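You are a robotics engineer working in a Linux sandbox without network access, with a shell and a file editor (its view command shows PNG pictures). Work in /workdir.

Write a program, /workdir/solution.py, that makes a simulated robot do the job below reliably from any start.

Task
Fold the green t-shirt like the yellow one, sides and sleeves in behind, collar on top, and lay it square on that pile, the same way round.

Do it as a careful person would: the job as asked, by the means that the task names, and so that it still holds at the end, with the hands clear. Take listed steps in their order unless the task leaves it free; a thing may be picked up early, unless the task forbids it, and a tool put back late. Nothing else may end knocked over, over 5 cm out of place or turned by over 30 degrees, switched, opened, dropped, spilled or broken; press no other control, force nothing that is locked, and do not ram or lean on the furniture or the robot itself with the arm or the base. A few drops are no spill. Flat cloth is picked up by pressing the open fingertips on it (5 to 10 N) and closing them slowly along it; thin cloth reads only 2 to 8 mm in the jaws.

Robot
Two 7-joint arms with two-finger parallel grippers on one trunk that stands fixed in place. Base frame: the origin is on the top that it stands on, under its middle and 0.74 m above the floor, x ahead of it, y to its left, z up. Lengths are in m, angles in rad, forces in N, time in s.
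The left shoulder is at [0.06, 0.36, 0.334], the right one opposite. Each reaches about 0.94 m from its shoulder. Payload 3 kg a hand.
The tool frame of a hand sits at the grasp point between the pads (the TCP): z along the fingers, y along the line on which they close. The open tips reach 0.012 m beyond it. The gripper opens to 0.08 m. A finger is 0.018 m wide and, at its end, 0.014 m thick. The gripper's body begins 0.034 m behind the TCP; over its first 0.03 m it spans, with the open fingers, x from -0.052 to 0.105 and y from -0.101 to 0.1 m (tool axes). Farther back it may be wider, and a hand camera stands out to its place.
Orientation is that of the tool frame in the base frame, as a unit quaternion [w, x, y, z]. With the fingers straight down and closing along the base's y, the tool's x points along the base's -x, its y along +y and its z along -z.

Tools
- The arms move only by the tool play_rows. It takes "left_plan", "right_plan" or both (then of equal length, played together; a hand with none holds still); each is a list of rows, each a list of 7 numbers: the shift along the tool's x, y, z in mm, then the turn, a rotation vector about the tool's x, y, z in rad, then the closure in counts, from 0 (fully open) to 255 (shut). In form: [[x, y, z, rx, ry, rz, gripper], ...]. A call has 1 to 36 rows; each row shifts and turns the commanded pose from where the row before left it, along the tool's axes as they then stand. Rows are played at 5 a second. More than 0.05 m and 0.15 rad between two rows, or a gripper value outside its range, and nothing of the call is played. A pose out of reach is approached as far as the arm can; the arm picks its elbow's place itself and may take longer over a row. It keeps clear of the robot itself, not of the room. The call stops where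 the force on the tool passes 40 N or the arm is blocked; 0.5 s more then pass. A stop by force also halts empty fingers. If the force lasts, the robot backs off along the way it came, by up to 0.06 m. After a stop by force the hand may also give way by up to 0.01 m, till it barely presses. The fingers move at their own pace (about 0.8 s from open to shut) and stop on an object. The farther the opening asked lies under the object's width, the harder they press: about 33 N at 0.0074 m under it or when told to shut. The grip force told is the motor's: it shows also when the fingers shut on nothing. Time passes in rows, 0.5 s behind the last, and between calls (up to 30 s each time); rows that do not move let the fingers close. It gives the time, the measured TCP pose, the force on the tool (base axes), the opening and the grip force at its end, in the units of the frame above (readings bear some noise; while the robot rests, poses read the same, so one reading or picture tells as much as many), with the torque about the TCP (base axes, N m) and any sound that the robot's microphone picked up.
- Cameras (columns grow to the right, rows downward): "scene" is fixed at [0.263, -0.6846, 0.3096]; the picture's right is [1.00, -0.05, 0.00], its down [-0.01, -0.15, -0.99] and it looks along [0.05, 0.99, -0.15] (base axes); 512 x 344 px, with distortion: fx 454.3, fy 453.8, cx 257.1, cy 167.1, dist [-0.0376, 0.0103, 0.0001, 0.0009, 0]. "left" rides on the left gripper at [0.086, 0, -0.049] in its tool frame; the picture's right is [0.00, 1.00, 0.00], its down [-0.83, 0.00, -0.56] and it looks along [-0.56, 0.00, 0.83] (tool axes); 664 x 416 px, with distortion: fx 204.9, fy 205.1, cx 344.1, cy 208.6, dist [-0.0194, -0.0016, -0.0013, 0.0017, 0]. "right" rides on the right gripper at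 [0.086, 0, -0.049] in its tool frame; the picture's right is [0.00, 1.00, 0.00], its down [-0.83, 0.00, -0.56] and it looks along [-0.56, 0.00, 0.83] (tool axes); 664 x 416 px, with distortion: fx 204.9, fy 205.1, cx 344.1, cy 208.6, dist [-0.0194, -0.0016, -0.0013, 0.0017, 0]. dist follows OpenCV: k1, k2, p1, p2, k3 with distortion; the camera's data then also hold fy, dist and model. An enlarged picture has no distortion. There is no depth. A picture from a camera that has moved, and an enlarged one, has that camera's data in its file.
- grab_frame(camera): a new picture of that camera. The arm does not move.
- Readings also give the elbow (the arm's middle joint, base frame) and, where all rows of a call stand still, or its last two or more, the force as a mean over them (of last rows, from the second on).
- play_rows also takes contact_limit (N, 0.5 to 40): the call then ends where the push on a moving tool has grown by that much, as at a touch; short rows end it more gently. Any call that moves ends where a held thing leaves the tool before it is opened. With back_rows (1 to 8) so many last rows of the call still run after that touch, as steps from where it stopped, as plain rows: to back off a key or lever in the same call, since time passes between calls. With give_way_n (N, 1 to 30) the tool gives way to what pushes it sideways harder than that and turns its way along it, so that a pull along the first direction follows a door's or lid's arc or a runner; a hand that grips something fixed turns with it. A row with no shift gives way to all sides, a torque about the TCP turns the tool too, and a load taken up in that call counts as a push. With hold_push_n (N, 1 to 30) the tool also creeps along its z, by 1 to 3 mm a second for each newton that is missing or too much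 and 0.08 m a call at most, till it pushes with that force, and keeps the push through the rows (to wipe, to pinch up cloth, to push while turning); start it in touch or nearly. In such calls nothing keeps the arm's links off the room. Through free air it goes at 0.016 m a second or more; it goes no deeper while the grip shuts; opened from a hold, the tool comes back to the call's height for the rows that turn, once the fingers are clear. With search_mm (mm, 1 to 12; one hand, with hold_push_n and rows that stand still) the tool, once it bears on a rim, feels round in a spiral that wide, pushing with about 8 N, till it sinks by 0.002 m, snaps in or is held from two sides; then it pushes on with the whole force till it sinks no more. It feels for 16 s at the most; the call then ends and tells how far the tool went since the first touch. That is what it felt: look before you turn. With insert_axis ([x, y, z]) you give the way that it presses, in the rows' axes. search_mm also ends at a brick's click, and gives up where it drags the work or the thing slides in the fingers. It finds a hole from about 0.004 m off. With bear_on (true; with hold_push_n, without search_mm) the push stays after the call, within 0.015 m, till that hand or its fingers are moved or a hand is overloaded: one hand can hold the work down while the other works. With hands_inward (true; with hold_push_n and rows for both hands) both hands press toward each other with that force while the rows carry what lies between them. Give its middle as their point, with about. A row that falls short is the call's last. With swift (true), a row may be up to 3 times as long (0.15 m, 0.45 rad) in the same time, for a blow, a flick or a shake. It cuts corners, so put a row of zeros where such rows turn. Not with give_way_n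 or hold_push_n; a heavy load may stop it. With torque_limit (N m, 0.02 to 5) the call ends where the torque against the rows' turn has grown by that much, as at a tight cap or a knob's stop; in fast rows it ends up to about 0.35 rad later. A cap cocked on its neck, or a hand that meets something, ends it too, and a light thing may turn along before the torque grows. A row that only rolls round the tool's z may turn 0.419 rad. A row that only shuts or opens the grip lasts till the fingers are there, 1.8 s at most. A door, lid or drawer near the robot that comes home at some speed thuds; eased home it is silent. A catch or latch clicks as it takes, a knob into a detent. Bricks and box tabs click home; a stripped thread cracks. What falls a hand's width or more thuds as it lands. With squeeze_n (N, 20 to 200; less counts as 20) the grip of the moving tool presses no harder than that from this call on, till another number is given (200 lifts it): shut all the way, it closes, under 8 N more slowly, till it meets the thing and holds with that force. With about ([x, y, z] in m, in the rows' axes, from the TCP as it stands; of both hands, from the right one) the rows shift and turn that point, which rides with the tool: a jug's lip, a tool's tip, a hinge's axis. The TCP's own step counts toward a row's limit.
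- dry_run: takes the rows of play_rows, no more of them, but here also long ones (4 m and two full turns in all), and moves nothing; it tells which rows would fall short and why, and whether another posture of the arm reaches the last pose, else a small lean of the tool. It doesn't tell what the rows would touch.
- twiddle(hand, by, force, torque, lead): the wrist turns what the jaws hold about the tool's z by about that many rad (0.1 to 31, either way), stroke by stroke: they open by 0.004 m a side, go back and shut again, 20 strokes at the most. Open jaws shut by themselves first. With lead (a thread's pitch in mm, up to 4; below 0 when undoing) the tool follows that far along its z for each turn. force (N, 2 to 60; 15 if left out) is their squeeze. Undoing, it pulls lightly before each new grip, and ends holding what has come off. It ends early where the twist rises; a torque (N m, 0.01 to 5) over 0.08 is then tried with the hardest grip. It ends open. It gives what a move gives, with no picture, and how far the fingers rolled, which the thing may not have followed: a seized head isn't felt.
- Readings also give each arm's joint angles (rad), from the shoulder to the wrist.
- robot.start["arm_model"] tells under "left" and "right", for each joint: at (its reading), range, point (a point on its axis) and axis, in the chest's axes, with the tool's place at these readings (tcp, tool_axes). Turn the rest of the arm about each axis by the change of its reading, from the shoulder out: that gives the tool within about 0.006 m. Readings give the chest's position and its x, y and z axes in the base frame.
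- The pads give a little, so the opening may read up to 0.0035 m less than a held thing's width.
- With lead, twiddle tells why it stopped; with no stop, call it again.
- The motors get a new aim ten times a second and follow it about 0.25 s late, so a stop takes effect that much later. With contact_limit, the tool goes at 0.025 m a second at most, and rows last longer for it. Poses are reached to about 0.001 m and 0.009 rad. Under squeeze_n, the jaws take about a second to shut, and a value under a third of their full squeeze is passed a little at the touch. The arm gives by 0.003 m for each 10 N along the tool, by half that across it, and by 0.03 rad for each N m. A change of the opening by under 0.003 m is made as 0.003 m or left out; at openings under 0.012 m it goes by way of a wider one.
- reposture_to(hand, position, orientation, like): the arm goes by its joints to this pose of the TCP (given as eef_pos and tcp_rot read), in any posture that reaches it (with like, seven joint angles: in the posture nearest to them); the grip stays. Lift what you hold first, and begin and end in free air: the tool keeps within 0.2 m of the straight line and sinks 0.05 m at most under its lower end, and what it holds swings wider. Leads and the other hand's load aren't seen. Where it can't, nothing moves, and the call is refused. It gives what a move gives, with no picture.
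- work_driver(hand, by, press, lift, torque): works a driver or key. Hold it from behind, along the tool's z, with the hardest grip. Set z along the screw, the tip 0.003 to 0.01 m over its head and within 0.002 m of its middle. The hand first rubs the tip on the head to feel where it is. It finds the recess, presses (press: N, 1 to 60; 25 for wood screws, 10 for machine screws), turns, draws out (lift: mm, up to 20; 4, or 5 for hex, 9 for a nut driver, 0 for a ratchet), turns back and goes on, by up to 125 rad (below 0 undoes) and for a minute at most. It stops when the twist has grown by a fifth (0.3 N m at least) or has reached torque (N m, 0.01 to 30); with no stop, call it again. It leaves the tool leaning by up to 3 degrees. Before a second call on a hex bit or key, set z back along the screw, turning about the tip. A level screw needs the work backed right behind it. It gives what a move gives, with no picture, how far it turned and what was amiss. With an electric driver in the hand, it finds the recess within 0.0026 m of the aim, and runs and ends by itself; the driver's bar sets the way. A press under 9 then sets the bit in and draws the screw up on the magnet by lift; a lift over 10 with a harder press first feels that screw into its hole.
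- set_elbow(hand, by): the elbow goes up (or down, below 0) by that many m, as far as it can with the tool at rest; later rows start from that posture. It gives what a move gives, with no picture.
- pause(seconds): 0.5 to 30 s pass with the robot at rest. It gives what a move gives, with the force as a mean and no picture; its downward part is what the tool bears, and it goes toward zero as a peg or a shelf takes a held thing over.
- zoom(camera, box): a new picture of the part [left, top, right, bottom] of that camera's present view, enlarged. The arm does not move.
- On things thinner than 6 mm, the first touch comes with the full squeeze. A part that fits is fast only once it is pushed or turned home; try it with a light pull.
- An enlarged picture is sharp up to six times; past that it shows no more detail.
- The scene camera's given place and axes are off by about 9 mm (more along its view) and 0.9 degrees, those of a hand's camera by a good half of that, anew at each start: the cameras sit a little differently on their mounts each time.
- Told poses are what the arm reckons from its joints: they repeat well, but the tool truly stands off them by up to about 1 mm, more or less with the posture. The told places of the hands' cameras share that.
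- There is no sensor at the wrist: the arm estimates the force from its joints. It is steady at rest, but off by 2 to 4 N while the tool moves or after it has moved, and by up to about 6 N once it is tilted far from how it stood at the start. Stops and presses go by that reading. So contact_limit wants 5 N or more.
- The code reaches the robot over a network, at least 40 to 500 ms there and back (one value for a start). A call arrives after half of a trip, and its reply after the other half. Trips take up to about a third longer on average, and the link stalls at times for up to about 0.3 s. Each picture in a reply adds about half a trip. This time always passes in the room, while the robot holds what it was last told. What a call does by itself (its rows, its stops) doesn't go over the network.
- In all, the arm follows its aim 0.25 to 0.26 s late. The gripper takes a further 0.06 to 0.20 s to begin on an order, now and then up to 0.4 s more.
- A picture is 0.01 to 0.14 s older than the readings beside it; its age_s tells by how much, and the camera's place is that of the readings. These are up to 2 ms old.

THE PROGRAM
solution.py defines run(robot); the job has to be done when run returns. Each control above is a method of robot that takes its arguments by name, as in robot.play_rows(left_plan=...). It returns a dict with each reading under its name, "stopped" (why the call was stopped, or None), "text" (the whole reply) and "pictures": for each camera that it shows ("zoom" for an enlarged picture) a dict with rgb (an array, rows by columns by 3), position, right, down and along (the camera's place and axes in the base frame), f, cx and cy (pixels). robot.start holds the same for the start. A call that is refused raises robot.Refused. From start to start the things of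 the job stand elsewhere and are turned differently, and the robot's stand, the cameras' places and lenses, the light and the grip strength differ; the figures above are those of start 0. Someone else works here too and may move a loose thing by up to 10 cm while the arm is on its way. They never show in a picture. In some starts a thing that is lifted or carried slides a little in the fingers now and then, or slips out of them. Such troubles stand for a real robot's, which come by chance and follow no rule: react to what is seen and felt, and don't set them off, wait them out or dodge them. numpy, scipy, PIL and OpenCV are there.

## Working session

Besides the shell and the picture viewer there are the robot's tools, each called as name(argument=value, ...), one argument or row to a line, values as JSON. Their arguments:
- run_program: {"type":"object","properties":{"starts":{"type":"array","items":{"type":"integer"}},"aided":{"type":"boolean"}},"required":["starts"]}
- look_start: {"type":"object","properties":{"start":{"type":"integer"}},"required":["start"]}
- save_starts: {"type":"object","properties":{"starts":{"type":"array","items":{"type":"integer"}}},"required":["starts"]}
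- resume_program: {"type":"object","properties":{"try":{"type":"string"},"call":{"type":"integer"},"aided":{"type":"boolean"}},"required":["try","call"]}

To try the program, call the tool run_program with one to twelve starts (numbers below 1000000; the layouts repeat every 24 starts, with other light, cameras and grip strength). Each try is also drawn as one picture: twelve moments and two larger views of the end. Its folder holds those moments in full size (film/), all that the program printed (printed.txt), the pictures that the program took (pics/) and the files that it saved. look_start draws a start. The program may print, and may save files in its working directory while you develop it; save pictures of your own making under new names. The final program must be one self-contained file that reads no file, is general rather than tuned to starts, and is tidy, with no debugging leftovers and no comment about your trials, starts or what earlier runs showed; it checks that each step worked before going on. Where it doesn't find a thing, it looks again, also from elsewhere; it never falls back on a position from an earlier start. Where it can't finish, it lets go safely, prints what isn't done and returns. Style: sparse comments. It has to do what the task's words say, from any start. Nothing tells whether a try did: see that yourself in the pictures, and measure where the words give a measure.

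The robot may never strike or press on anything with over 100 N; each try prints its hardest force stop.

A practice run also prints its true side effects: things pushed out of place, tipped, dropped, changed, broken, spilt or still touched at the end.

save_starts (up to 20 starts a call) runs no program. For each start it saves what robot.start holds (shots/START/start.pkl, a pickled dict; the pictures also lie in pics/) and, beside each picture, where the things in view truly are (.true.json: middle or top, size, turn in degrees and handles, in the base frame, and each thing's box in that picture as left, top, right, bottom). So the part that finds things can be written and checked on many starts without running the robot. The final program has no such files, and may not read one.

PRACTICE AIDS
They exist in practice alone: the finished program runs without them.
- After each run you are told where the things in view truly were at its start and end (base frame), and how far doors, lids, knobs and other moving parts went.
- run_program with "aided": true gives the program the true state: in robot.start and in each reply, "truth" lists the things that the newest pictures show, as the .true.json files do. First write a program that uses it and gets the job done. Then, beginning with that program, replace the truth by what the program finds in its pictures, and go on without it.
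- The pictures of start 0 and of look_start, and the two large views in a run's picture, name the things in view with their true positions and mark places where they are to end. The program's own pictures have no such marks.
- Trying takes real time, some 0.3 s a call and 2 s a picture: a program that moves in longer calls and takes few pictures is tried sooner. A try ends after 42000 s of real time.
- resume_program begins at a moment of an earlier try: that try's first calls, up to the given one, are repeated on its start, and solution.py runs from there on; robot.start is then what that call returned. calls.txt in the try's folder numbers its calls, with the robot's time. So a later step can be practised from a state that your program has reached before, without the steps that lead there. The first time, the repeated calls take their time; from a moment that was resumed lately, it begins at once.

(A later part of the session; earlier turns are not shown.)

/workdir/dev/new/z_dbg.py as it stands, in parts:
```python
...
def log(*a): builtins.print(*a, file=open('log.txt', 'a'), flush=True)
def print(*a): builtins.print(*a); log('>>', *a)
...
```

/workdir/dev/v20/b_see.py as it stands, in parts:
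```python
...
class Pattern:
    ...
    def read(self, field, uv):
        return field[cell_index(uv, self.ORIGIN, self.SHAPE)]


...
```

```bash
cd /workdir; python3 - <<'E'
import glob,re
for f in sorted(glob.glob('runs/020_start*/log.txt')):
    L=open(f).read().split('\n'); last=''
    for i,l in enumerate(L):
        if l.startswith('>>'): last=l[3:30]
        if l.startswith('    !!') and 'stop' in l.lower():
            m=re.findall(r'([lr]):\[([^\]]*)\] w=(\S+) F=\[([^\]]*)\] q=\[([^\]]*)\]',L[i-1])
            print(f[14:-8],last[-14:],' '.join(L[i-1].split()[i and 0:5:1][::3]),'hold' if 'hold' in L[i-1] else '',*['%s(%s) w%s q4=%s q6=%s'%(a,' '.join(p.split()[:2]),w[2:5],q.split()[3],q.split()[5]) for a,p,w,F,q in m],'|',re.sub(r"\s+"," ",l)[6:150])
E
```

```text
11 hirt by its to t=121.9 n=6 hold l(0.434 0.154) w033 q4=2.58 q6=0.14 r(0.189 -0.151) w033 q4=2.83 q6=0.63 | stops so far: 1, the hardest at 53 N', 'stopped in row 1 (right hand): the force on the tool passed its limit at 53 N (the readings are from aft
11 hirt by its to t=127.4 n=4 hold l(0.434 0.153) w004 q4=2.58 q6=0.14 r(0.189 -0.151) w003 q4=2.83 q6=0.63 | stops so far: 2, the hardest at 53 N', 'stopped in row 4 (right hand): the force on the tool passed its limit at 50 N (the readings are from aft
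11 hirt by its to t=134.1 n=1  l(0.469 0.148) w004 q4=2.18 q6=1.27 r(0.371 -0.261) w003 q4=2.51 q6=1.41 | stops so far: 2, the hardest at 53 N', "stopped in row 1 (right hand): the force on the tool changed by as much as was asked; the commanded pose
11 hirt by its he t=169.4 n=1  l(0.455 0.084) w004 q4=2.07 q6=1.33 r(0.387 -0.199) w004 q4=2.39 q6=1.38 | stops so far: 2, the hardest at 53 N', "stopped in row 1 (right hand): the force on the tool changed by as much as was asked; the commanded pose
12 hirt by its to t=125.3 n=1  l(0.405 0.215) w004 q4=2.42 q6=1.31 r(0.436 -0.21) w003 q4=2.34 q6=1.3 | stopped in row 1 (right hand): the force on the tool changed by as much as was asked; the commanded pose now lies on the row's line, as far alon
12 hirt by its he t=152.6 n=1  l(0.41 0.146) w004 q4=2.27 q6=1.35 r(0.429 -0.148) w004 q4=2.23 q6=1.34 | stopped in row 1 (left hand): the force on the tool changed by as much as was asked; the commanded pose now lies on the row's line, as far along
12 irst side behi t=178.2 n=4 hold l(0.151 0.028) w039 q4=2.7 q6=0.34 r(0.488 0.043) w038 q4=1.96 q6=0.59 | stops so far: 1, the hardest at 52 N', 'stopped in row 4 (left hand): the force on the tool passed its limit at 52 N (the readings are from afte
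12 irst side behi t=180.0 n=4 hold l(0.151 0.028) w039 q4=2.7 q6=0.34 r(0.488 0.043) w038 q4=1.96 q6=0.59 | stops so far: 2, the hardest at 52 N', 'stopped in row 4 (left hand): the force on the tool passed its limit at 49 N (the readings are from afte
12 irst side behi t=188.2 n=5 hold l(0.151 0.027) w004 q4=2.7 q6=0.33 r(0.488 0.043) w004 q4=1.96 q6=0.6 | stops so far: 3, the hardest at 59 N', 'stopped in row 5 (left hand): the force on the tool passed its limit at 59 N (the readings are from afte
13 hirt by its to t=123.6 n=1  l(0.408 0.147) w003 q4=2.33 q6=1.29 r(0.433 -0.259) w004 q4=2.34 q6=1.41 | stopped in row 1 (right hand): the force on the tool changed by as much as was asked; the commanded pose now lies on the row's line, as far alon
13 econd side beh t=202.2 n=4 hold l(0.347 0.149) w040 q4=2.66 q6=0.4 r(0.331 -0.199) w040 q4=2.73 q6=0.45 | stops so far: 1, the hardest at 66 N', 'stopped in row 4 (left hand): the force on the tool passed its limit at 66 N (the readings are from afte
13 econd side beh t=211.3 n=5 hold l(0.348 0.148) w004 q4=2.65 q6=0.39 r(0.331 -0.199) w003 q4=2.73 q6=0.44 | stops so far: 2, the hardest at 66 N', 'stopped in row 5 (left hand): the force on the tool passed its limit at 46 N (the readings are from afte
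14 hirt by its to t=380.7 n=2  l(0.43 0.157) w006 q4=2.29 q6=1.28 r(0.413 -0.157) w004 q4=2.33 q6=1.3 | stopped in row 1 (right hand): the force on the tool changed by as much as was asked; the commanded pose now lies on the row's line, as far alon
15 hirt by its to t=110.6 n=1  l(0.505 0.168) w004 q4=2.11 q6=1.27 r(0.336 -0.169) w004 q4=2.5 q6=1.36 | stopped in row 1 (left hand): the force on the tool changed by as much as was asked; the commanded pose now lies on the row's line, as far along
16 hirt by its to t=126.5 n=1  l(0.394 0.207) w002 q4=2.43 q6=1.33 r(0.447 -0.206) w005 q4=2.3 q6=1.31 | stopped in row 1 (left hand): the force on the tool changed by as much as was asked; the commanded pose now lies on the row's line, as far along
16 hirt by its he t=214.9 n=1  l(0.399 0.148) w004 q4=2.3 q6=1.35 r(0.438 -0.146) w003 q4=2.22 q6=1.33 | stopped in row 1 (right hand): the force on the tool changed by as much as was asked; the commanded pose now lies on the row's line, as far alon
5 hirt out by it t=29.1 n=9 hold r(0.35 -0.009) w019 q4=2.48 q6=0.25 | stopped in row 7 (right hand): the held thing left the tool; the commanded pose is now the measured one']
5 hirt by its to t=97.7 n=4 hold l(0.453 0.215) w039 q4=2.61 q6=0.13 r(0.183 -0.093) w039 q4=2.7 q6=0.64 | stops so far: 1, the hardest at 60 N', 'stopped in row 2 (right hand): the force on the tool passed its limit at 60 N (the readings are from aft
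5 hirt by its to t=100.0 n=5 hold l(0.454 0.214) w030 q4=2.6 q6=0.13 r(0.184 -0.092) w029 q4=2.7 q6=0.64 | stops so far: 2, the hardest at 60 N', 'stopped in row 1 (left hand): the force on the tool passed its limit at 50 N (the readings are from afte
5 hirt by its to t=111.9 n=1  l(0.502 0.202) w004 q4=2.16 q6=1.27 r(0.339 -0.204) w004 q4=2.4 q6=1.6 | stops so far: 2, the hardest at 60 N', "stopped in row 1 (left hand): the force on the tool changed by as much as was asked; the commanded pose 
5 irst side behi t=154.9 n=4 hold l(0.496 -0.142) w039 q4=1.63 q6=0.75 r(0.143 -0.13) w040 q4=2.94 q6=0.28 | stops so far: 3, the hardest at 65 N', 'stopped in row 4 (right hand): the force on the tool passed its limit at 65 N (the readings are from aft
5 irst side behi t=156.8 n=4 hold l(0.496 -0.143) w039 q4=1.63 q6=0.74 r(0.144 -0.129) w040 q4=2.93 q6=0.27 | stops so far: 4, the hardest at 65 N', 'stopped in row 4 (right hand): the force on the tool passed its limit at 53 N (the readings are from aft
5 irst side behi t=158.6 n=4 hold l(0.496 -0.142) w039 q4=1.63 q6=0.75 r(0.145 -0.129) w040 q4=2.93 q6=0.28 | stops so far: 5, the hardest at 65 N', 'stopped in row 4 (right hand): the force on the tool passed its limit at 63 N (the readings are from aft
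5 irst side behi t=160.9 n=6 hold l(0.496 -0.143) w031 q4=1.63 q6=0.74 r(0.144 -0.129) w032 q4=2.93 q6=0.27 | stops so far: 6, the hardest at 65 N', 'stopped in row 1 (right hand): the force on the tool passed its limit at 54 N (the readings are from aft
5 irst side behi t=162.4 n=4 hold l(0.497 -0.143) w015 q4=1.63 q6=0.74 r(0.145 -0.129) w016 q4=2.93 q6=0.27 | stops so far: 7, the hardest at 65 N', 'stopped in row 2 (right hand): the force on the tool passed its limit at 50 N (the readings are from aft
5 irst side behi t=165.6 n=2 hold l(0.497 -0.144) w004 q4=1.63 q6=0.73 r(0.145 -0.129) w004 q4=2.93 q6=0.26 | stops so far: 8, the hardest at 65 N', 'stopped in row 2 (right hand): the force on the tool passed its limit at 50 N (the readings are from aft
5 hirt by its to t=308.9 n=2  l(0.483 0.159) w002 q4=2.16 q6=1.27 r(0.357 -0.158) w003 q4=2.44 q6=1.35 | stops so far: 8, the hardest at 65 N', "stopped in row 1 (left hand): the force on the tool changed by as much as was asked; the commanded pose 
6 hirt by its to t=101.2 n=4 hold l(0.458 0.219) w040 q4=2.6 q6=0.13 r(0.18 -0.084) w039 q4=2.7 q6=0.6 | stops so far: 1, the hardest at 60 N', 'stopped in row 4 (right hand): the force on the tool passed its limit at 60 N (the readings are from aft
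6 hirt by its to t=103.0 n=4 hold l(0.458 0.218) w040 q4=2.6 q6=0.13 r(0.181 -0.083) w039 q4=2.7 q6=0.6 | stops so far: 2, the hardest at 60 N', 'stopped in row 4 (right hand): the force on the tool passed its limit at 52 N (the readings are from aft
6 hirt by its to t=105.2 n=5 hold l(0.458 0.218) w033 q4=2.6 q6=0.13 r(0.18 -0.084) w031 q4=2.7 q6=0.6 | stops so far: 3, the hardest at 60 N', 'stopped in row 1 (right hand): the force on the tool passed its limit at 50 N (the readings are from aft
6 hirt by its to t=107.0 n=4 hold l(0.458 0.217) w004 q4=2.6 q6=0.12 r(0.182 -0.083) w002 q4=2.7 q6=0.59 | stops so far: 4, the hardest at 60 N', 'stopped in row 4 (right hand): the force on the tool passed its limit at 50 N (the readings are from aft
7 hirt by its to t=108.5 n=1  l(0.373 0.197) w004 q4=2.46 q6=1.36 r(0.466 -0.199) w004 q4=2.25 q6=1.29 | stopped in row 1 (left hand): the force on the tool changed by as much as was asked; the commanded pose now lies on the row's line, as far along
7 econd side beh t=183.2 n=5 hold l(0.339 0.163) w031 q4=2.69 q6=0.39 r(0.32 -0.18) w032 q4=2.72 q6=0.47 | stops so far: 1, the hardest at 48 N', 'stopped in row 1 (left hand): the force on the tool passed its limit at 48 N (the readings are from afte
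7 econd side beh t=188.8 n=4 hold l(0.339 0.163) w004 q4=2.69 q6=0.39 r(0.32 -0.18) w004 q4=2.72 q6=0.47 | stops so far: 2, the hardest at 52 N', 'stopped in row 4 (left hand): the force on the tool passed its limit at 52 N (the readings are from afte
8 hirt by its to t=107.2 n=7 hold l(0.216 0.105) w040 q4=2.7 q6=0.62 r(0.436 -0.214) w040 q4=2.64 q6=0.11 | stops so far: 1, the hardest at 58 N', 'stopped in row 7 (left hand): the force on the tool passed its limit at 58 N (the readings are from afte
8 hirt by its to t=108.7 n=4 hold l(0.216 0.104) w040 q4=2.7 q6=0.61 r(0.436 -0.214) w040 q4=2.64 q6=0.11 | stops so far: 2, the hardest at 58 N', 'stopped in row 4 (left hand): the force on the tool passed its limit at 51 N (the readings are from afte
8 hirt by its to t=111.2 n=4 hold l(0.216 0.104) w040 q4=2.7 q6=0.61 r(0.437 -0.214) w040 q4=2.64 q6=0.11 | stops so far: 3, the hardest at 58 N', 'stopped in row 2 (left hand): the force on the tool passed its limit at 57 N (the readings are from afte
8 hirt by its to t=112.5 n=6 hold l(0.217 0.104) w029 q4=2.7 q6=0.61 r(0.437 -0.215) w029 q4=2.64 q6=0.11 | stops so far: 4, the hardest at 58 N', 'stopped in row 2 (left hand): the force on the tool passed its limit at 51 N (the readings are from afte
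8 hirt by its to t=116.8 n=4 hold l(0.218 0.104) w003 q4=2.7 q6=0.61 r(0.438 -0.214) w005 q4=2.64 q6=0.11 | stops so far: 5, the hardest at 58 N', 'stopped in row 4 (left hand): the force on the tool passed its limit at 49 N (the readings are from afte
8 hirt by its to t=123.1 n=1  l(0.49 0.203) w003 q4=2.19 q6=1.27 r(0.35 -0.203) w003 q4=2.51 q6=1.37 | stops so far: 5, the hardest at 58 N', "stopped in row 1 (right hand): the force on the tool changed by as much as was asked; the commanded pose
8 hirt by its to t=170.5 n=4 hold l(0.368 0.135) w039 q4=2.66 q6=0.25 r(0.35 -0.273) w040 q4=2.71 q6=0.55 | stops so far: 6, the hardest at 58 N', 'stopped in row 4 (left hand): the force on the tool passed its limit at 50 N (the readings are from afte
8 hirt by its he t=216.1 n=1  l(0.469 0.141) w004 q4=2.13 q6=1.32 r(0.372 -0.143) w003 q4=2.36 q6=1.35 | stops so far: 6, the hardest at 58 N', "stopped in row 1 (left hand): the force on the tool changed by as much as was asked; the commanded pose 
```

```bash
cd /workdir; wc -l dev/new/*.py; cat dev/build.sh; cat dev/new/a_arms.py
```

```text
  349 dev/new/a_arms.py
  305 dev/new/b_see.py
  643 dev/new/c_job.py
   29 dev/new/y_dry.py
   42 dev/new/y_edge.py
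   78 dev/new/z_dbg.py
 1446 total
#!/bin/bash
cd /workdir/dev/new; cat a_arms.py b_see.py c_job.py "$@" > /workdir/solution.py
"""Folds a crumpled t-shirt like the one on the pile and lays it on that pile."""
import contextlib
import itertools
from collections import namedtuple

import cv2
import numpy as np
from scipy import ndimage
from scipy.spatial.transform import Rotation as Rot

HANDS = ("left", "right")
SIDE = {"left": 1, "right": -1}
OTHER = {"left": "right", "right": "left"}
FULL_OPEN = 0.08
CAMERA_AT = np.array([0.086, 0.0, -0.049])
CAMERA_TILT = 0.594
# The arms keep over the table: there are walls and furniture beyond it.
BACK_X, RIGHT_Y, LEFT_Y = -0.2, -0.66, 0.76
FAST, STEADY, GENTLE = 0.4, 0.22, 0.13


class Trouble(Exception):
    """A step did not work out."""


class OutOfReach(Trouble):
    """A step cannot be begun from here."""


# ---------------------------------------------------------------- geometry

def unit(v):
    return np.asarray(v, float) / (np.linalg.norm(v) + 1e-12)


def heading(v):
    return np.arctan2(v[1], v[0])


def direction(angle):
    return np.stack([np.cos(angle), np.sin(angle)], -1)


def wrap(angle, period=2 * np.pi):
    return (angle + period / 2) % period - period / 2


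class Frame:
    """A garment's axes on the table: u across it, v from the collar toward the hem."""

    def __init__(self, origin, angle):
        self.origin, self.angle = np.array(origin), angle
        self.across, self.along = direction(angle + np.pi / 2), direction(angle)

    def table(self, uv):
        return self.origin + np.asarray(uv) @ np.array([self.across, self.along])

    def local(self, xy):
        return (np.asarray(xy) - self.origin) @ np.array([self.across, self.along]).T


# ---------------------------------------------------------------- arms

# A hand's state: its place, its yaw (0 closes along y), its wrist's lean toward x and y, its opening.
PLACE, YAW, LEAN, OPENING = slice(0, 3), 3, slice(4, 6), 6
KEEP = np.nan
UNSAFE = 1000
MOST_ROWS = 36
DOWN = Rot.from_rotvec([0, np.pi, 0])
LEANS = np.array(list(itertools.product([0, -0.25, 0.25, 0.5, 0.75], [0, -0.22, 0.22, -0.5, 0.5])))


def state(xy=(KEEP, KEEP), z=KEEP, yaw=KEEP, lean=(KEEP, KEEP), opening=KEEP):
    return np.array([*xy, z, yaw, *lean, opening], float)


def rotation(states):
    s = np.reshape(states, (-1, 7))
    zero = np.zeros(len(s))
    return (Rot.from_rotvec(np.c_[-s[:, 5], s[:, 4], zero])
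            * Rot.from_rotvec(np.c_[zero, zero, s[:, YAW]]) * DOWN)


def rows_between(start, goal, count):
    states = np.linspace(start, goal, count + 1)
    rots = rotation(states)
    shifts = rots[:-1].inv().apply(np.diff(states[:, PLACE], axis=0)) * 1000
    turns = (rots[:-1].inv() * rots[1:]).as_rotvec()
    closure = np.clip(np.round(255 * (1 - states[1:, OPENING] / FULL_OPEN)), 0, 255)
    return np.c_[shifts, turns, closure]


def rows_needed(start, goal, pace):
    pieces = rows_between(start, goal, 8)
    shift, turn = (8 * np.linalg.norm(part, axis=1).max() for part in (pieces[:, :3], pieces[:, 3:6]))
    return int(np.ceil(max(shift / (200 * pace), turn / max(0.14, 0.65 * pace)) - 1e-6))


def leaning(wanted, scale=1.0):
    """The wanted state, then the same with other leans."""
    choices = np.tile(wanted, (len(LEANS), 1))
    choices[:, LEAN] += scale * LEANS
    return choices


def step(goals, pace=STEADY, rows=1, pressing=False):
    """Goals map a hand to a state, or to a choice of states with the preferred one first."""
    return {**goals, "pace": pace, "rows": rows, "pressing": pressing}


class ArmModel:
    """Predicts the joints and the swept volume of one arm for a batch of tool paths."""

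    # A joint, how far from it along its link and how far toward the other arm, and a radius.
    LINK_BALLS = np.array([
        [1, -0.27, 0, 0.09], [1, -0.13, -0.02, 0.07], [1, 0, 0.065, 0.064], [1, 0, -0.065, 0.064],
        [2, -0.21, 0.01, 0.065], [2, -0.1, 0, 0.062], [3, 0, 0.05, 0.062], [3, 0, -0.05, 0.062],
        [4, -0.3, 0, 0.062], [4, -0.22, 0, 0.06], [4, -0.15, 0.06, 0.05], [4, -0.075, 0.085, 0.045],
        [4, 0, 0.075, 0.06], [4, 0, 0, 0.056]])
    TOOL_BALLS = np.array([
        [0, 0, -0.245, 0.052], [0, 0, -0.19, 0.054], [0, 0, -0.13, 0.05], [0.055, 0, -0.12, 0.036],
        [0, 0, -0.07, 0.038], [0, 0.07, -0.064, 0.038], [0, -0.07, -0.064, 0.038],
        [-0.04, 0, -0.075, 0.027], [0.086, 0, -0.052, 0.026],
        [0, 0.025, -0.012, 0.018], [0, -0.025, -0.012, 0.018]])
    TOOL_CORNERS = np.array([[0, 0.1, -0.034], [0, -0.1, -0.034], [0.105, 0, -0.034],
                             [-0.052, 0, -0.034], [0, 0.03, 0.0], [0, -0.03, 0.0]])
    RADII = np.r_[LINK_BALLS[:, 3], TOOL_BALLS[:, 3]].astype(np.float32)
    COLUMN, LINKS, WRIST_ON = slice(0, 4), slice(4, 14), slice(11, None)

    def __init__(self, model, chest, side):
        self.side = side
        self.zero = np.array(model["at"])
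        self.low, self.high = np.array(model["range"]).T
        self.points = np.array(model["point"]) + chest
        self.axes = np.array([unit(a) for a in model["axis"]])
        self.tcp = np.array(model["tcp"]) + chest
        self.tool = Rot.from_matrix(np.array(model["tool_axes"]).T).as_matrix()
        self.skew = [np.cross(np.eye(3), a) for a in self.axes]

    def rough_yaw(self, q):
        return heading(-self.tool[:, 0]) + (q - self.zero) @ self.axes[:, 2]

    def forward(self, q):
        rot, shift = np.tile(np.eye(3), (len(q), 1, 1)), np.zeros((len(q), 3))
        points, axes = [], []
        for i, k in enumerate(self.skew):
            rows = rot.reshape(-1, 3)
            points.append((rows @ self.points[i]).reshape(-1, 3) + shift)
            axes.append((rows @ self.axes[i]).reshape(-1, 3))
            turn = (q[:, i] - self.zero[i])[:, None, None]
            rot = (rot + np.sin(turn) * (rows @ k).reshape(-1, 3, 3)
                   + (1 - np.cos(turn)) * (rows @ (k @ k)).reshape(-1, 3, 3))
            shift = points[-1] - (rot.reshape(-1, 3) @ self.points[i]).reshape(-1, 3)
        return rot @ self.tcp + shift, rot @ self.tool, np.stack(points, 1), np.stack(axes, 1)

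    def follow(self, q, states):
        """Joint paths for tool paths (paths x steps), moving the joints as little as it can."""
        rots = rotation(states).as_matrix().reshape(*states.shape[:2], 3, 3)
        path = []
        for t in range(states.shape[1]):
            for _ in range(3):
                tcp, rot, points, axes = self.forward(q)
                error = np.c_[states[:, t, PLACE] - tcp,
                              0.5 * np.cross(rot, rots[:, t], axis=1).sum(2)]
                jac = np.concatenate([np.cross(axes, tcp[:, None] - points), axes], 2)
                gram = jac.transpose(0, 2, 1) @ jac + 1e-4 * np.eye(6)
                move = (jac @ np.linalg.solve(gram, error[..., None]))[..., 0]
                move *= np.minimum(1, 0.5 / (np.abs(move).max(1, keepdims=True) + 1e-9))
                q = np.clip(q + move, self.low, self.high)
            path.append(q)
        return np.stack(path, 1)

    def rehearse(self, q, states, ground):
        """The last joints, the balls on the way and the least clearance of each path."""
        path = self.follow(q, states)
        joints = path.reshape(-1, 7)
        tcp, rot, p, a = self.forward(joints)
        joint = self.LINK_BALLS[:, 0].astype(int)
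        links = p[:, joint] - self.side * (self.LINK_BALLS[:, 1:2] * a[:, joint // 2 * 2]
                                           + self.LINK_BALLS[:, 2:3] * a[:, joint // 2 * 2 + 1])
        tool = tcp[:, None] + self.TOOL_BALLS[:, :3] @ rot.transpose(0, 2, 1)
        corners = tcp[:, None] + self.TOOL_CORNERS @ rot.transpose(0, 2, 1)
        balls = np.concatenate([links, tool], 1).astype(np.float32)
        x, y, z = balls.transpose(2, 0, 1)
        foot = np.sqrt((x - 0.02) ** 2 + y ** 2 + (z - 0.06) ** 2) - 0.06
        mast = np.hypot(x + 0.16 * z, y) - 0.022
        own = (distances(balls[:, self.COLUMN], balls[:, self.WRIST_ON])
               - self.RADII[self.COLUMN, None] - self.RADII[self.WRIST_ON])
        margins = np.stack([
            0.05 - 10 * np.linalg.norm(tcp - states[..., PLACE].reshape(-1, 3), axis=1),
            0.1 * (np.minimum(joints - self.low, self.high - joints).min(1) - 0.03),
            (np.minimum.reduce([x - BACK_X, y - RIGHT_Y, LEFT_Y - y]) - self.RADII).min(1),
            (np.minimum(foot, mast) - self.RADII).min(1),
            own.min((1, 2)),
            (z - self.RADII)[:, self.LINKS].min(1) - 0.06,
            2 * (corners[..., 2] - ground(corners[..., :2])).min(1)], 1)
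        shape = path.shape[:2]
        return path[:, -1], balls.reshape(*shape, -1, 3), margins.reshape(*shape, -1).min(1)


def distances(a, b):
    squares = (a * a).sum(-1)[..., None] + (b * b).sum(-1)[..., None, :] - 2 * a @ b.swapaxes(-1, -2)
    return np.sqrt(np.maximum(squares, 0))


def cheapest(costs, groups, count):
    """Indices of the few cheapest safe entries of each group."""
    order = np.argsort(costs)[:np.sum(costs < UNSAFE)]
    return np.array([i for g in np.unique(groups) for i in order[groups[order] == g][:count]], int)


def gap_between(left, right):
    """The least gap between the arms on each pair of paths."""
    gaps = distances(left, right) - ArmModel.RADII - ArmModel.RADII[:, None]
    return gaps.min((1, 2, 3), initial=1)


class Hands:
    """Both arms: plans their steps on the arm models and plays them as rows."""

    def __init__(self, robot):
        self.robot = robot
        self.reading = robot.start
        chest = np.array(robot.start["chest position"])
        self.model = {h: ArmModel(robot.start["arm_model"][h], chest, SIDE[h]) for h in HANDS}
        self.opening = {h: self.width(h) for h in HANDS}
        self.ground = lambda xy: 0.0
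        self.clearance = 0.025

    def place(self, hand):
        return np.array(self.reading[hand + "_eef_pos"])

    def joints(self, hand):
        return np.array(self.reading[hand + "_joint angles"])

    def width(self, hand):
        return self.reading[hand + "_grip_width"]

    def holds(self, hand):
        return self.opening[hand] == 0 and self.width(hand) > 0.0006

    def state(self, hand):
        rot = Rot.from_quat(np.roll(self.reading[hand + "_tcp_rot"], -1))
        up = rot.apply([0, 0, -1])
        lean = np.arccos(np.clip(up[2], -1, 1)) * unit(up[:2])
        yaw = self.model[hand].rough_yaw(self.joints(hand))
        upright = Rot.from_rotvec([lean[1], -lean[0], 0]) * rot
        yaw += wrap(heading(upright.apply([-1, 0, 0])) - yaw)
        return np.r_[self.place(hand), yaw, lean, self.opening[hand]]

    def natural(self, hand, goal):
        """The joints at that state after a straight way from the starting posture."""
        model = self.model[hand]
        way = np.linspace(state(model.tcp[:2], model.tcp[2], 0, (0, 0), 0), goal, 10)
        return model.follow(model.zero[None], way[None])[0, -1]

    def twist(self, hand):
        return np.abs(self.joints(hand) - self.natural(hand, self.state(hand))).max()

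    def straighten(self, hand, goal):
        self.reading = self.robot.reposture_to(
            hand=hand, position=goal[PLACE].tolist(), like=self.natural(hand, goal).tolist(),
            orientation=np.roll(rotation(goal).as_quat()[0], 1).tolist())

    def risk(self, margin):
        return 100 * np.maximum(0, self.clearance - margin) + UNSAFE * (margin < 0)

    def plan(self, options, batch=8):
        """The cheapest safe one of (cost, steps) options, as its index and its settled steps."""
        order = sorted(range(len(options)), key=lambda i: options[i][0])
        best = (UNSAFE, None, None)
        for beam, first in itertools.product((2, 6), range(0, len(order), batch)):
            if best[0] > options[order[first]][0] + 6:
                best = min(best, self.search(options, order[first:first + batch], beam), key=lambda b: b[0])
        if best[1] is None:
            raise OutOfReach("the arms cannot get there")
        return best[1:]

    def search(self, options, chosen, beam):
        """Beam search through the choices of each step."""
        which = np.array(chosen)
        cost = np.array([options[i][0] for i in which], float)
        joints = {h: np.tile(self.joints(h), (len(which), 1)) for h in HANDS}
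        trail = {h: np.tile(self.state(h), (len(which), 1, 1)) for h in HANDS}
        for n in range(len(options[which[0]][1])):
            steps = [options[i][1][n] for i in which]
            legs = {h: self.legs(h, steps, trail[h][:, -1]) for h in HANDS}
            travel = max(np.abs((end - start)[..., :6] / [0.07, 0.07, 0.07, 0.4, 0.3, 0.3]).max()
                         for start, end in legs.values())
            count = int(np.clip(np.ceil(travel), 1, 9))
            shares = np.arange(1, count + 1)[:, None] / count
            found = {}
            for hand, (start, end) in legs.items():
                states = start[:, :, None] + (end - start)[:, :, None] * shares
                q, balls, margins = self.model[hand].rehearse(
                    np.repeat(joints[hand], end.shape[1], 0), states.reshape(-1, count, 7), self.ground)
                effort = (np.square(end - end[:, :1])[..., LEAN].sum(-1)
                          + 0.5 * np.square(end - start)[..., LEAN].sum(-1))
                # A tightly bent arm presses unsteadily.
                bent = 40 * np.maximum(0, q[:, 3] - 2.7) * steps[0]["pressing"]
                found[hand] = (effort + (self.risk(margins.min(1)) + bent).reshape(effort.shape),
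                               q.reshape(*effort.shape, 7), balls.reshape(*effort.shape, count, -1, 3))
            left, right = found["left"], found["right"]
            total = cost[:, None, None] + left[0][:, :, None] + right[0][:, None]
            e, a, b = np.nonzero(total < UNSAFE)
            guess = total[e, a, b] + self.risk(gap_between(left[2][e, a, -1:], right[2][e, b, -1:]))
            e, a, b = (v[cheapest(guess, which[e], 60)] for v in (e, a, b))
            exact = total[e, a, b] + self.risk(gap_between(left[2][e, a], right[2][e, b]))
            kept = cheapest(exact, which[e], beam)
            if not len(kept):
                return UNSAFE, None, None
            which, cost = which[e[kept]], exact[kept]
            for hand, choice in zip(HANDS, (a[kept], b[kept])):
                joints[hand] = found[hand][1][e[kept], choice]
                trail[hand] = np.concatenate(
                    [trail[hand][e[kept]], legs[hand][1][e[kept], choice][:, None]], 1)
        k = np.argmin(cost)
        return cost[k], which[k], [{**s, **{h: trail[h][k, n + 1] for h in HANDS if h in s}}
                                   for n, s in enumerate(options[which[k]][1])]

    @staticmethod
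    def legs(hand, steps, starts):
        choices = [np.atleast_2d(s.get(hand, state())) for s in steps]
        ends = np.array([np.resize(c, (max(map(len, choices)), 7)) for c in choices])
        return starts[:, None], np.where(np.isnan(ends), starts[:, None], ends)

    def play(self, steps, **options):
        """Plays settled steps; tells whether the hands got there without a stop."""
        now = {h: self.state(h) for h in HANDS if any(h in s for s in steps)}
        rows, total = {h: [] for h in now}, 0
        for n, s in enumerate(steps):
            goals = {h: self.legs(h, [s], start[None])[1][0, 0] for h, start in now.items()}
            count = max([s["rows"]] + [rows_needed(now[h], goals[h], s["pace"]) for h in now])
            if n and total + count > MOST_ROWS:
                self.play(steps[:n], **options)
                return not self.reading["stopped"] and self.play(steps[n:], **options)
            for hand in now:
                rows[hand] += rows_between(now[hand], goals[hand], count).tolist()
            now, total = goals, total + count
        if any(s["pace"] > STEADY for s in steps):
            options["swift"] = True
        for first in range(0, total if now else 0, MOST_ROWS):
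            part = {h + "_plan": r[first:first + MOST_ROWS] for h, r in rows.items()}
            self.reading = self.robot.play_rows(**part, **options)
            if self.reading["stopped"]:
                break
        self.opening.update({h: goal[OPENING] for h, goal in now.items()})
        return not self.reading["stopped"] and all(
            np.linalg.norm(self.place(h) - goal[PLACE]) < 0.015 for h, goal in now.items())
```

```bash
cd /workdir; cat dev/new/b_see.py
```

```text
# ---------------------------------------------------------------- seeing

CELL = 0.002
MAP_ORIGIN = np.array([-0.04, -0.66])
MAP_SHAPE = (360, 720)

# The right half of the flat shirt, in its own frame.
TOP_LINE = np.array([[0, 0.013], [0.03, 0.011], [0.05, 0], [0.06, 0.012], [0.131, 0.042]])
SIDE_LINE = np.array([[0.157, 0.2], [0.155, 0.415]])
HEM_LINE = np.array([[0.155, 0.415], [0, 0.415]])
SLEEVE_ROOM = np.array([[0.19, 0.045], [0.25, 0.11], [0.245, 0.19], [0.2, 0.25], [0.157, 0.25]])
LENGTH = HEM_LINE[0, 1]
PRINT_BASE, PRINT_SIZE, PRINT_BAND = 0.2, np.array([0.0535, 0.074]), (0.42, 0.8)
PRINT_MIDDLE = 0.17
PRINT_AREA = np.pi / 2 * PRINT_SIZE.prod() * (PRINT_BAND[1] ** 2 - PRINT_BAND[0] ** 2)


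def to_table(cells):
    return MAP_ORIGIN + np.asarray(cells) * CELL


def cell_index(xy, origin=MAP_ORIGIN, shape=MAP_SHAPE):
    cells = np.round((np.asarray(xy) - origin) / CELL).astype(int)
    return np.clip(cells[..., 0], 0, shape[0] - 1), np.clip(cells[..., 1], 0, shape[1] - 1)


MAP_POINTS = to_table(np.indices(MAP_SHAPE).transpose(1, 2, 0))


def project(picture, points):
    d = points - picture["position"]
    depth = np.maximum(d @ picture["along"], 1e-3)
    x, y = d @ picture["right"] / depth, d @ picture["down"] / depth
    if "dist" in picture:
        k1, k2, p1, p2, k3 = picture["dist"]
        r2 = np.minimum(x * x + y * y, 6.0)
        k = 1 + r2 * (k1 + r2 * (k2 + r2 * k3))
        x, y = (x * k + 2 * p1 * x * y + p2 * (r2 + 2 * x * x),
                y * k + p1 * (r2 + 2 * y * y) + 2 * p2 * x * y)
    return np.stack([picture["f"] * x + picture["cx"],
                     picture.get("fy", picture["f"]) * y + picture["cy"]], -1)


def plan_view(picture, height):
    """The picture as a map of the level plane at that height."""
    uv = project(picture, np.dstack([MAP_POINTS, np.full(MAP_SHAPE, height)])).astype(np.float32)
    return cv2.remap(picture["rgb"], uv[..., 0], uv[..., 1], cv2.INTER_LINEAR)


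def colours(rgb):
    """Masks of what is green, what is red or yellow, and what is yellow."""
    r, g, b = cv2.GaussianBlur(rgb.astype(np.float32), (0, 0), 0.7).transpose(2, 0, 1)
    warm = (r > 1.4 * b + 6) & (r > 0.9 * g)
    return (g > 1.15 * r + 2) & (g > b + 2), warm, warm & (g > 1.25 * b) & (g > 0.55 * r)


def largest(mask):
    labels, count = ndimage.label(ndimage.binary_closing(mask))
    if not count:
        return mask
    return ndimage.binary_fill_holes(labels == 1 + np.argmax(np.bincount(labels.ravel())[1:]))


def distance_to(mask):
    return CELL * cv2.distanceTransform((~mask).astype(np.uint8), cv2.DIST_L2, 5)


def some(points, count):
    return points[np.linspace(0, len(points) - 1, min(count, len(points))).astype(int)]


class Shape:
    """A patch on the map, with its outline and that outline's outward normals."""

    def __init__(self, mask):
        self.mask = mask
        self.points = MAP_POINTS[mask]
        self.area = len(self.points) * CELL ** 2
        self.centre = self.points.mean(0)
        self.depth = distance_to(~mask)
        contours = cv2.findContours(mask.astype(np.uint8), cv2.RETR_EXTERNAL, cv2.CHAIN_APPROX_NONE)[0]
        cells = max(contours, key=len)[:, 0, ::-1]
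        slope = np.gradient(ndimage.gaussian_filter(mask.astype(np.float32), 2.5))
        self.normals = heading([-s[tuple(cells.T)] for s in slope])
        self.outline = to_table(cells) + 0.5 * CELL * direction(self.normals)

    def farthest(self, xy):
        return self.outline[np.argmax(np.linalg.norm(self.outline - xy, axis=1))]

    def extreme(self, way):
        return self.outline[np.argmax(self.outline @ way)]

    def inward(self, tip):
        return unit(self.points[np.linalg.norm(self.points - tip, axis=1) < 0.06].mean(0) - tip)

    def inside(self, xy, depth, front):
        """The point nearest to xy that lies that deep in the patch and on the table."""
        room = MAP_POINTS[(self.depth >= min(depth, self.depth.max())) & (MAP_POINTS[..., 0] < front)]
        if not len(room):
            raise Trouble("the cloth is not on the table")
        return room[np.argmin(np.linalg.norm(room - xy, axis=1))]

    def notch(self, tip):
        """How deeply the outline is notched near a tip, as it is at a sleeve but not at the hem."""
        near = self.outline[np.linalg.norm(self.outline - tip, axis=1) < 0.19].astype(np.float32)
        hull = cv2.convexHull(near)
        close = near[np.linalg.norm(near - tip, axis=1) < 0.12]
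        return max(cv2.pointPolygonTest(hull, tuple(map(float, p)), True) for p in close)

    def box(self):
        """The middle, the side direction nearest to x, and the size along and across that."""
        corners = cv2.boxPoints(cv2.minAreaRect(self.outline.astype(np.float32)))
        angle = wrap(heading(corners[1] - corners[0]), np.pi / 2)
        for _ in range(3):
            off = wrap(self.normals - angle, np.pi / 2)
            angle += np.mean(off[np.abs(off) < 0.15]) if np.any(np.abs(off) < 0.15) else 0
        frame = Frame([0, 0], angle)
        low, high = np.percentile(frame.local(self.outline), [3, 97], axis=0)
        return frame.table((low + high) / 2), angle, (high - low)[::-1]


class Shirt(Shape):
    """The green shirt in one picture; its print shows only on the front."""

    def __init__(self, rgb, pile=None):
        green, warm, _ = colours(rgb)
        body = largest(green)
        if body.sum() * CELL ** 2 < 0.008:
            raise Trouble("the green shirt is not in view")
        warm &= body if pile is None else body | (pile.distance(MAP_POINTS) > 0.03) & (distance_to(body) < 0.02)
        super().__init__(largest(body | warm))
        self.print = MAP_POINTS[warm & self.mask]
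        self.print_share = len(self.print) * CELL ** 2 / PRINT_AREA


class Pile:
    """The folded shirts: their frame starts in the middle of the collar's edge."""

    def __init__(self, rgb, height):
        mask = largest(colours(rgb)[2])
        if mask.sum() * CELL ** 2 < 0.02:
            raise Trouble("the yellow shirt is not in view")
        shape = Shape(mask)
        self.height = height
        self.centre, angle, size = shape.box()
        if size[1] > size[0]:
            angle, size = angle + np.pi / 2, size[::-1]
        self.length, self.width = size
        # The shoulders slope, so the collar's end fills less of the rectangle.
        v = Frame(self.centre, angle).local(shape.points)[:, 1]
        if np.sum(v < 0.015 - self.length / 2) > np.sum(v > self.length / 2 - 0.015):
            angle = wrap(angle + np.pi)
        self.frame = Frame(self.centre - direction(angle) * self.length / 2, angle)

    def distance(self, xy):
        beyond = np.abs(self.frame.local(xy) - [0, self.length / 2]) - [self.width / 2, self.length / 2]
        return np.maximum(beyond[..., 0], beyond[..., 1])

    def ground(self, xy):
        return self.height * (self.distance(xy) < 0.025)


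def front_edge(rgb):
    """The x at which the table ends: the first straight change of colour right across the map."""
    seen = rgb.any(-1)
    change = np.abs(cv2.Sobel(cv2.GaussianBlur(rgb.astype(np.float32), (0, 0), 1), -1, 0, 1)).sum(-1)
    rows = [i for i in range(MAP_SHAPE[0] - 6) if MAP_POINTS[i, 0, 0] > 0.4 and seen[i + 6].sum() > 100]
    strength = [np.median(change[i, seen[i + 6]]) for i in rows]
    return MAP_POINTS[rows[np.argmax(strength)] if max(strength) > 40 else rows[-1], 0, 0]


def mirrored(half):
    return np.r_[half, half[::-1] * [-1, 1]]


def edge_samples(line):
    """Points along both halves of an edge, with their outward normals."""
    rows = []
    for a, b in zip(line, line[1:]):
        count = int(np.ceil(np.linalg.norm(b - a) / 0.016))
        for point in a + (b - a) * (np.arange(count)[:, None] + 0.5) / count:
            normal = np.arctan2(b[1] - a[1], a[0] - b[0])
            rows += [[*point, normal], [-point[0], point[1], -normal]]
    return np.array(rows)


class Pattern:
    """The flat shirt's edges, and maps of the distance to its area and to its print."""

    ORIGIN, SHAPE = np.array([-0.36, -0.12]), (360, 330)

    def __init__(self):
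        parts = {"top": TOP_LINE, "sides": SIDE_LINE, "hem": HEM_LINE}
        samples = {name: edge_samples(line) for name, line in parts.items()}
        self.edges = np.concatenate(list(samples.values()))
        self.part = np.concatenate([[name] * len(s) for name, s in samples.items()])
        uv = self.ORIGIN + np.indices(self.SHAPE).transpose(1, 2, 0) * CELL
        self.outside = distance_to(self.filled(np.r_[TOP_LINE, SLEEVE_ROOM, HEM_LINE]))
        radius = np.linalg.norm((uv - [0, PRINT_BASE]) / PRINT_SIZE, axis=-1)
        self.off_print = distance_to(
            (radius > PRINT_BAND[0]) & (radius < PRINT_BAND[1]) & (uv[..., 1] < PRINT_BASE))

    def filled(self, half):
        corners = np.round((mirrored(half) - self.ORIGIN) / CELL)[:, ::-1].astype(np.int32)
        return cv2.fillPoly(np.zeros(self.SHAPE, np.uint8), [corners], 1) > 0

    def read(self, field, uv):
        return field[cell_index(uv, self.ORIGIN, self.SHAPE)]


PATTERN = Pattern()


class Fit:
    """Where the flat shirt's pattern agrees best with the outline and the print."""

    BINS = 16

    def __init__(self, shirt, angle=None):
        self.shirt = shirt
        self.near_edge = np.empty((self.BINS, *MAP_SHAPE), np.float32)
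        for k in range(self.BINS):
            alike = np.abs(wrap(shirt.normals - 2 * np.pi * k / self.BINS)) < 0.5
            mask = np.zeros(MAP_SHAPE, bool)
            mask[cell_index(shirt.outline[alike])] = True
            self.near_edge[k] = np.minimum(distance_to(mask), 1)
        # A pose: where the patch's centre lies in the shirt's frame, and that frame's angle.
        self.quality, pose = self.best_pose() if angle is None else (0, np.array([0, 0.11, angle]))
        self.frame = Frame(Frame(shirt.centre, pose[2]).table(-pose[:2]), pose[2])
        support = self.support(pose[None], 0.014)[0]
        self.top, self.sides, self.hem = (support[PATTERN.part == p].mean() for p in ("top", "sides", "hem"))
        self.collar = self.align_to_collar() if shirt.print_share > 0.6 else 0

    def best_pose(self):
        poses = self.grid([0, 0.2, 0], [0.09, 0.108, np.pi], [11, 13, 61])
        scores = self.score(poses, 0.018)
        rivals = []
        for _ in range(6):
            pose = poses[np.argmax(scores)]
            scores[np.all(np.abs(wrap(poses - pose)) < [0.04, 0.04, 0.3], 1)] = -np.inf
            for span, reach in ((0.018, 0.012), (0.006, 0.009)):
                close = self.grid(pose, [span, span, 5 * span], [7, 7, 7])
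                fine = self.score(close, reach)
                pose = close[np.argmax(fine)]
            rivals.append((fine.max(), pose))
        return max(rivals, key=lambda r: r[0])

    def align_to_collar(self):
        """Runs the frame from the collar through the print; tells how well the collar shows."""
        middle = self.shirt.print.mean(0)
        turns, lengths = np.meshgrid(np.linspace(-0.35, 0.35, 71), PRINT_MIDDLE + np.linspace(-0.024, 0.016, 21))
        angles = self.frame.angle + turns.ravel()
        origins = middle - lengths.reshape(-1, 1) * direction(angles)
        offsets = self.shirt.centre - origins
        poses = np.c_[(offsets * direction(angles + np.pi / 2)).sum(1), (offsets * direction(angles)).sum(1), angles]
        collar = (PATTERN.part == "top") & (np.abs(PATTERN.edges[:, 0]) < 0.08)
        support = self.support(poses, 0.006)[:, collar].mean(1)
        best = np.argmax(support)
        if support[best] > 0.4:
            self.frame = Frame(origins[best], angles[best])
        return support[best]

    @staticmethod
    def grid(middle, spans, counts):
        axes = [np.linspace(m - s, m + s, n) for m, s, n in zip(middle, spans, counts)]
        return np.stack(np.meshgrid(*axes), -1).reshape(-1, 3)

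    def support(self, poses, reach):
        across, along = direction(poses[:, 2:] + np.pi / 2), direction(poses[:, 2:])
        uv = PATTERN.edges[:, :2] - poses[:, None, :2]
        xy = self.shirt.centre + uv[..., :1] * across + uv[..., 1:] * along
        bins = np.round((poses[:, 2:] + PATTERN.edges[:, 2]) * self.BINS / (2 * np.pi)).astype(int)
        return np.exp(-np.square(self.near_edge[(bins % self.BINS, *cell_index(xy))] / reach))

    def stray(self, poses, points, field, reach):
        axes = np.stack([direction(poses[:, 2] + np.pi / 2), direction(poses[:, 2])], -1)
        uv = poses[:, None, :2] + (points - self.shirt.centre) @ axes
        return np.minimum(PATTERN.read(field, uv) / reach, 1).mean(1)

    def score(self, poses, reach):
        score = (self.support(poses, reach).mean(1)
                 - 1.5 * self.stray(poses, some(self.shirt.outline, 70), PATTERN.outside, 0.02 + reach))
        if self.shirt.print_share > 0.2:
            score += min(self.shirt.print_share, 1) * (
                0.4 - 1.2 * self.stray(poses, some(self.shirt.print, 30), PATTERN.off_print, 0.01 + reach))
        return score

    def span(self, v):
        """The least and greatest u that the cloth covers about v."""
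        uv = self.frame.local(self.shirt.points)
        u = uv[np.abs(uv[:, 1] - v) < 0.008, 0]
        return np.percentile(u, [0.5, 99.5]) + [-0.001, 0.001] if len(u) else np.zeros(2)

    def spans(self):
        """Places down the shirt, and how far the cloth reaches to either side at each."""
        stations = np.linspace(0.08, max(self.ends(0)[1] - 0.05, 0.2), 8)
        return stations, np.array([self.span(v) for v in stations]) * [-1, 1]

    def ends(self, u):
        """The least and greatest v that the cloth covers about u."""
        uv = self.frame.local(self.shirt.points)
        v = uv[np.abs(uv[:, 0] - u) < 0.008, 1]
        return np.percentile(v, [0.3, 99.7]) if len(v) else np.zeros(2)
```

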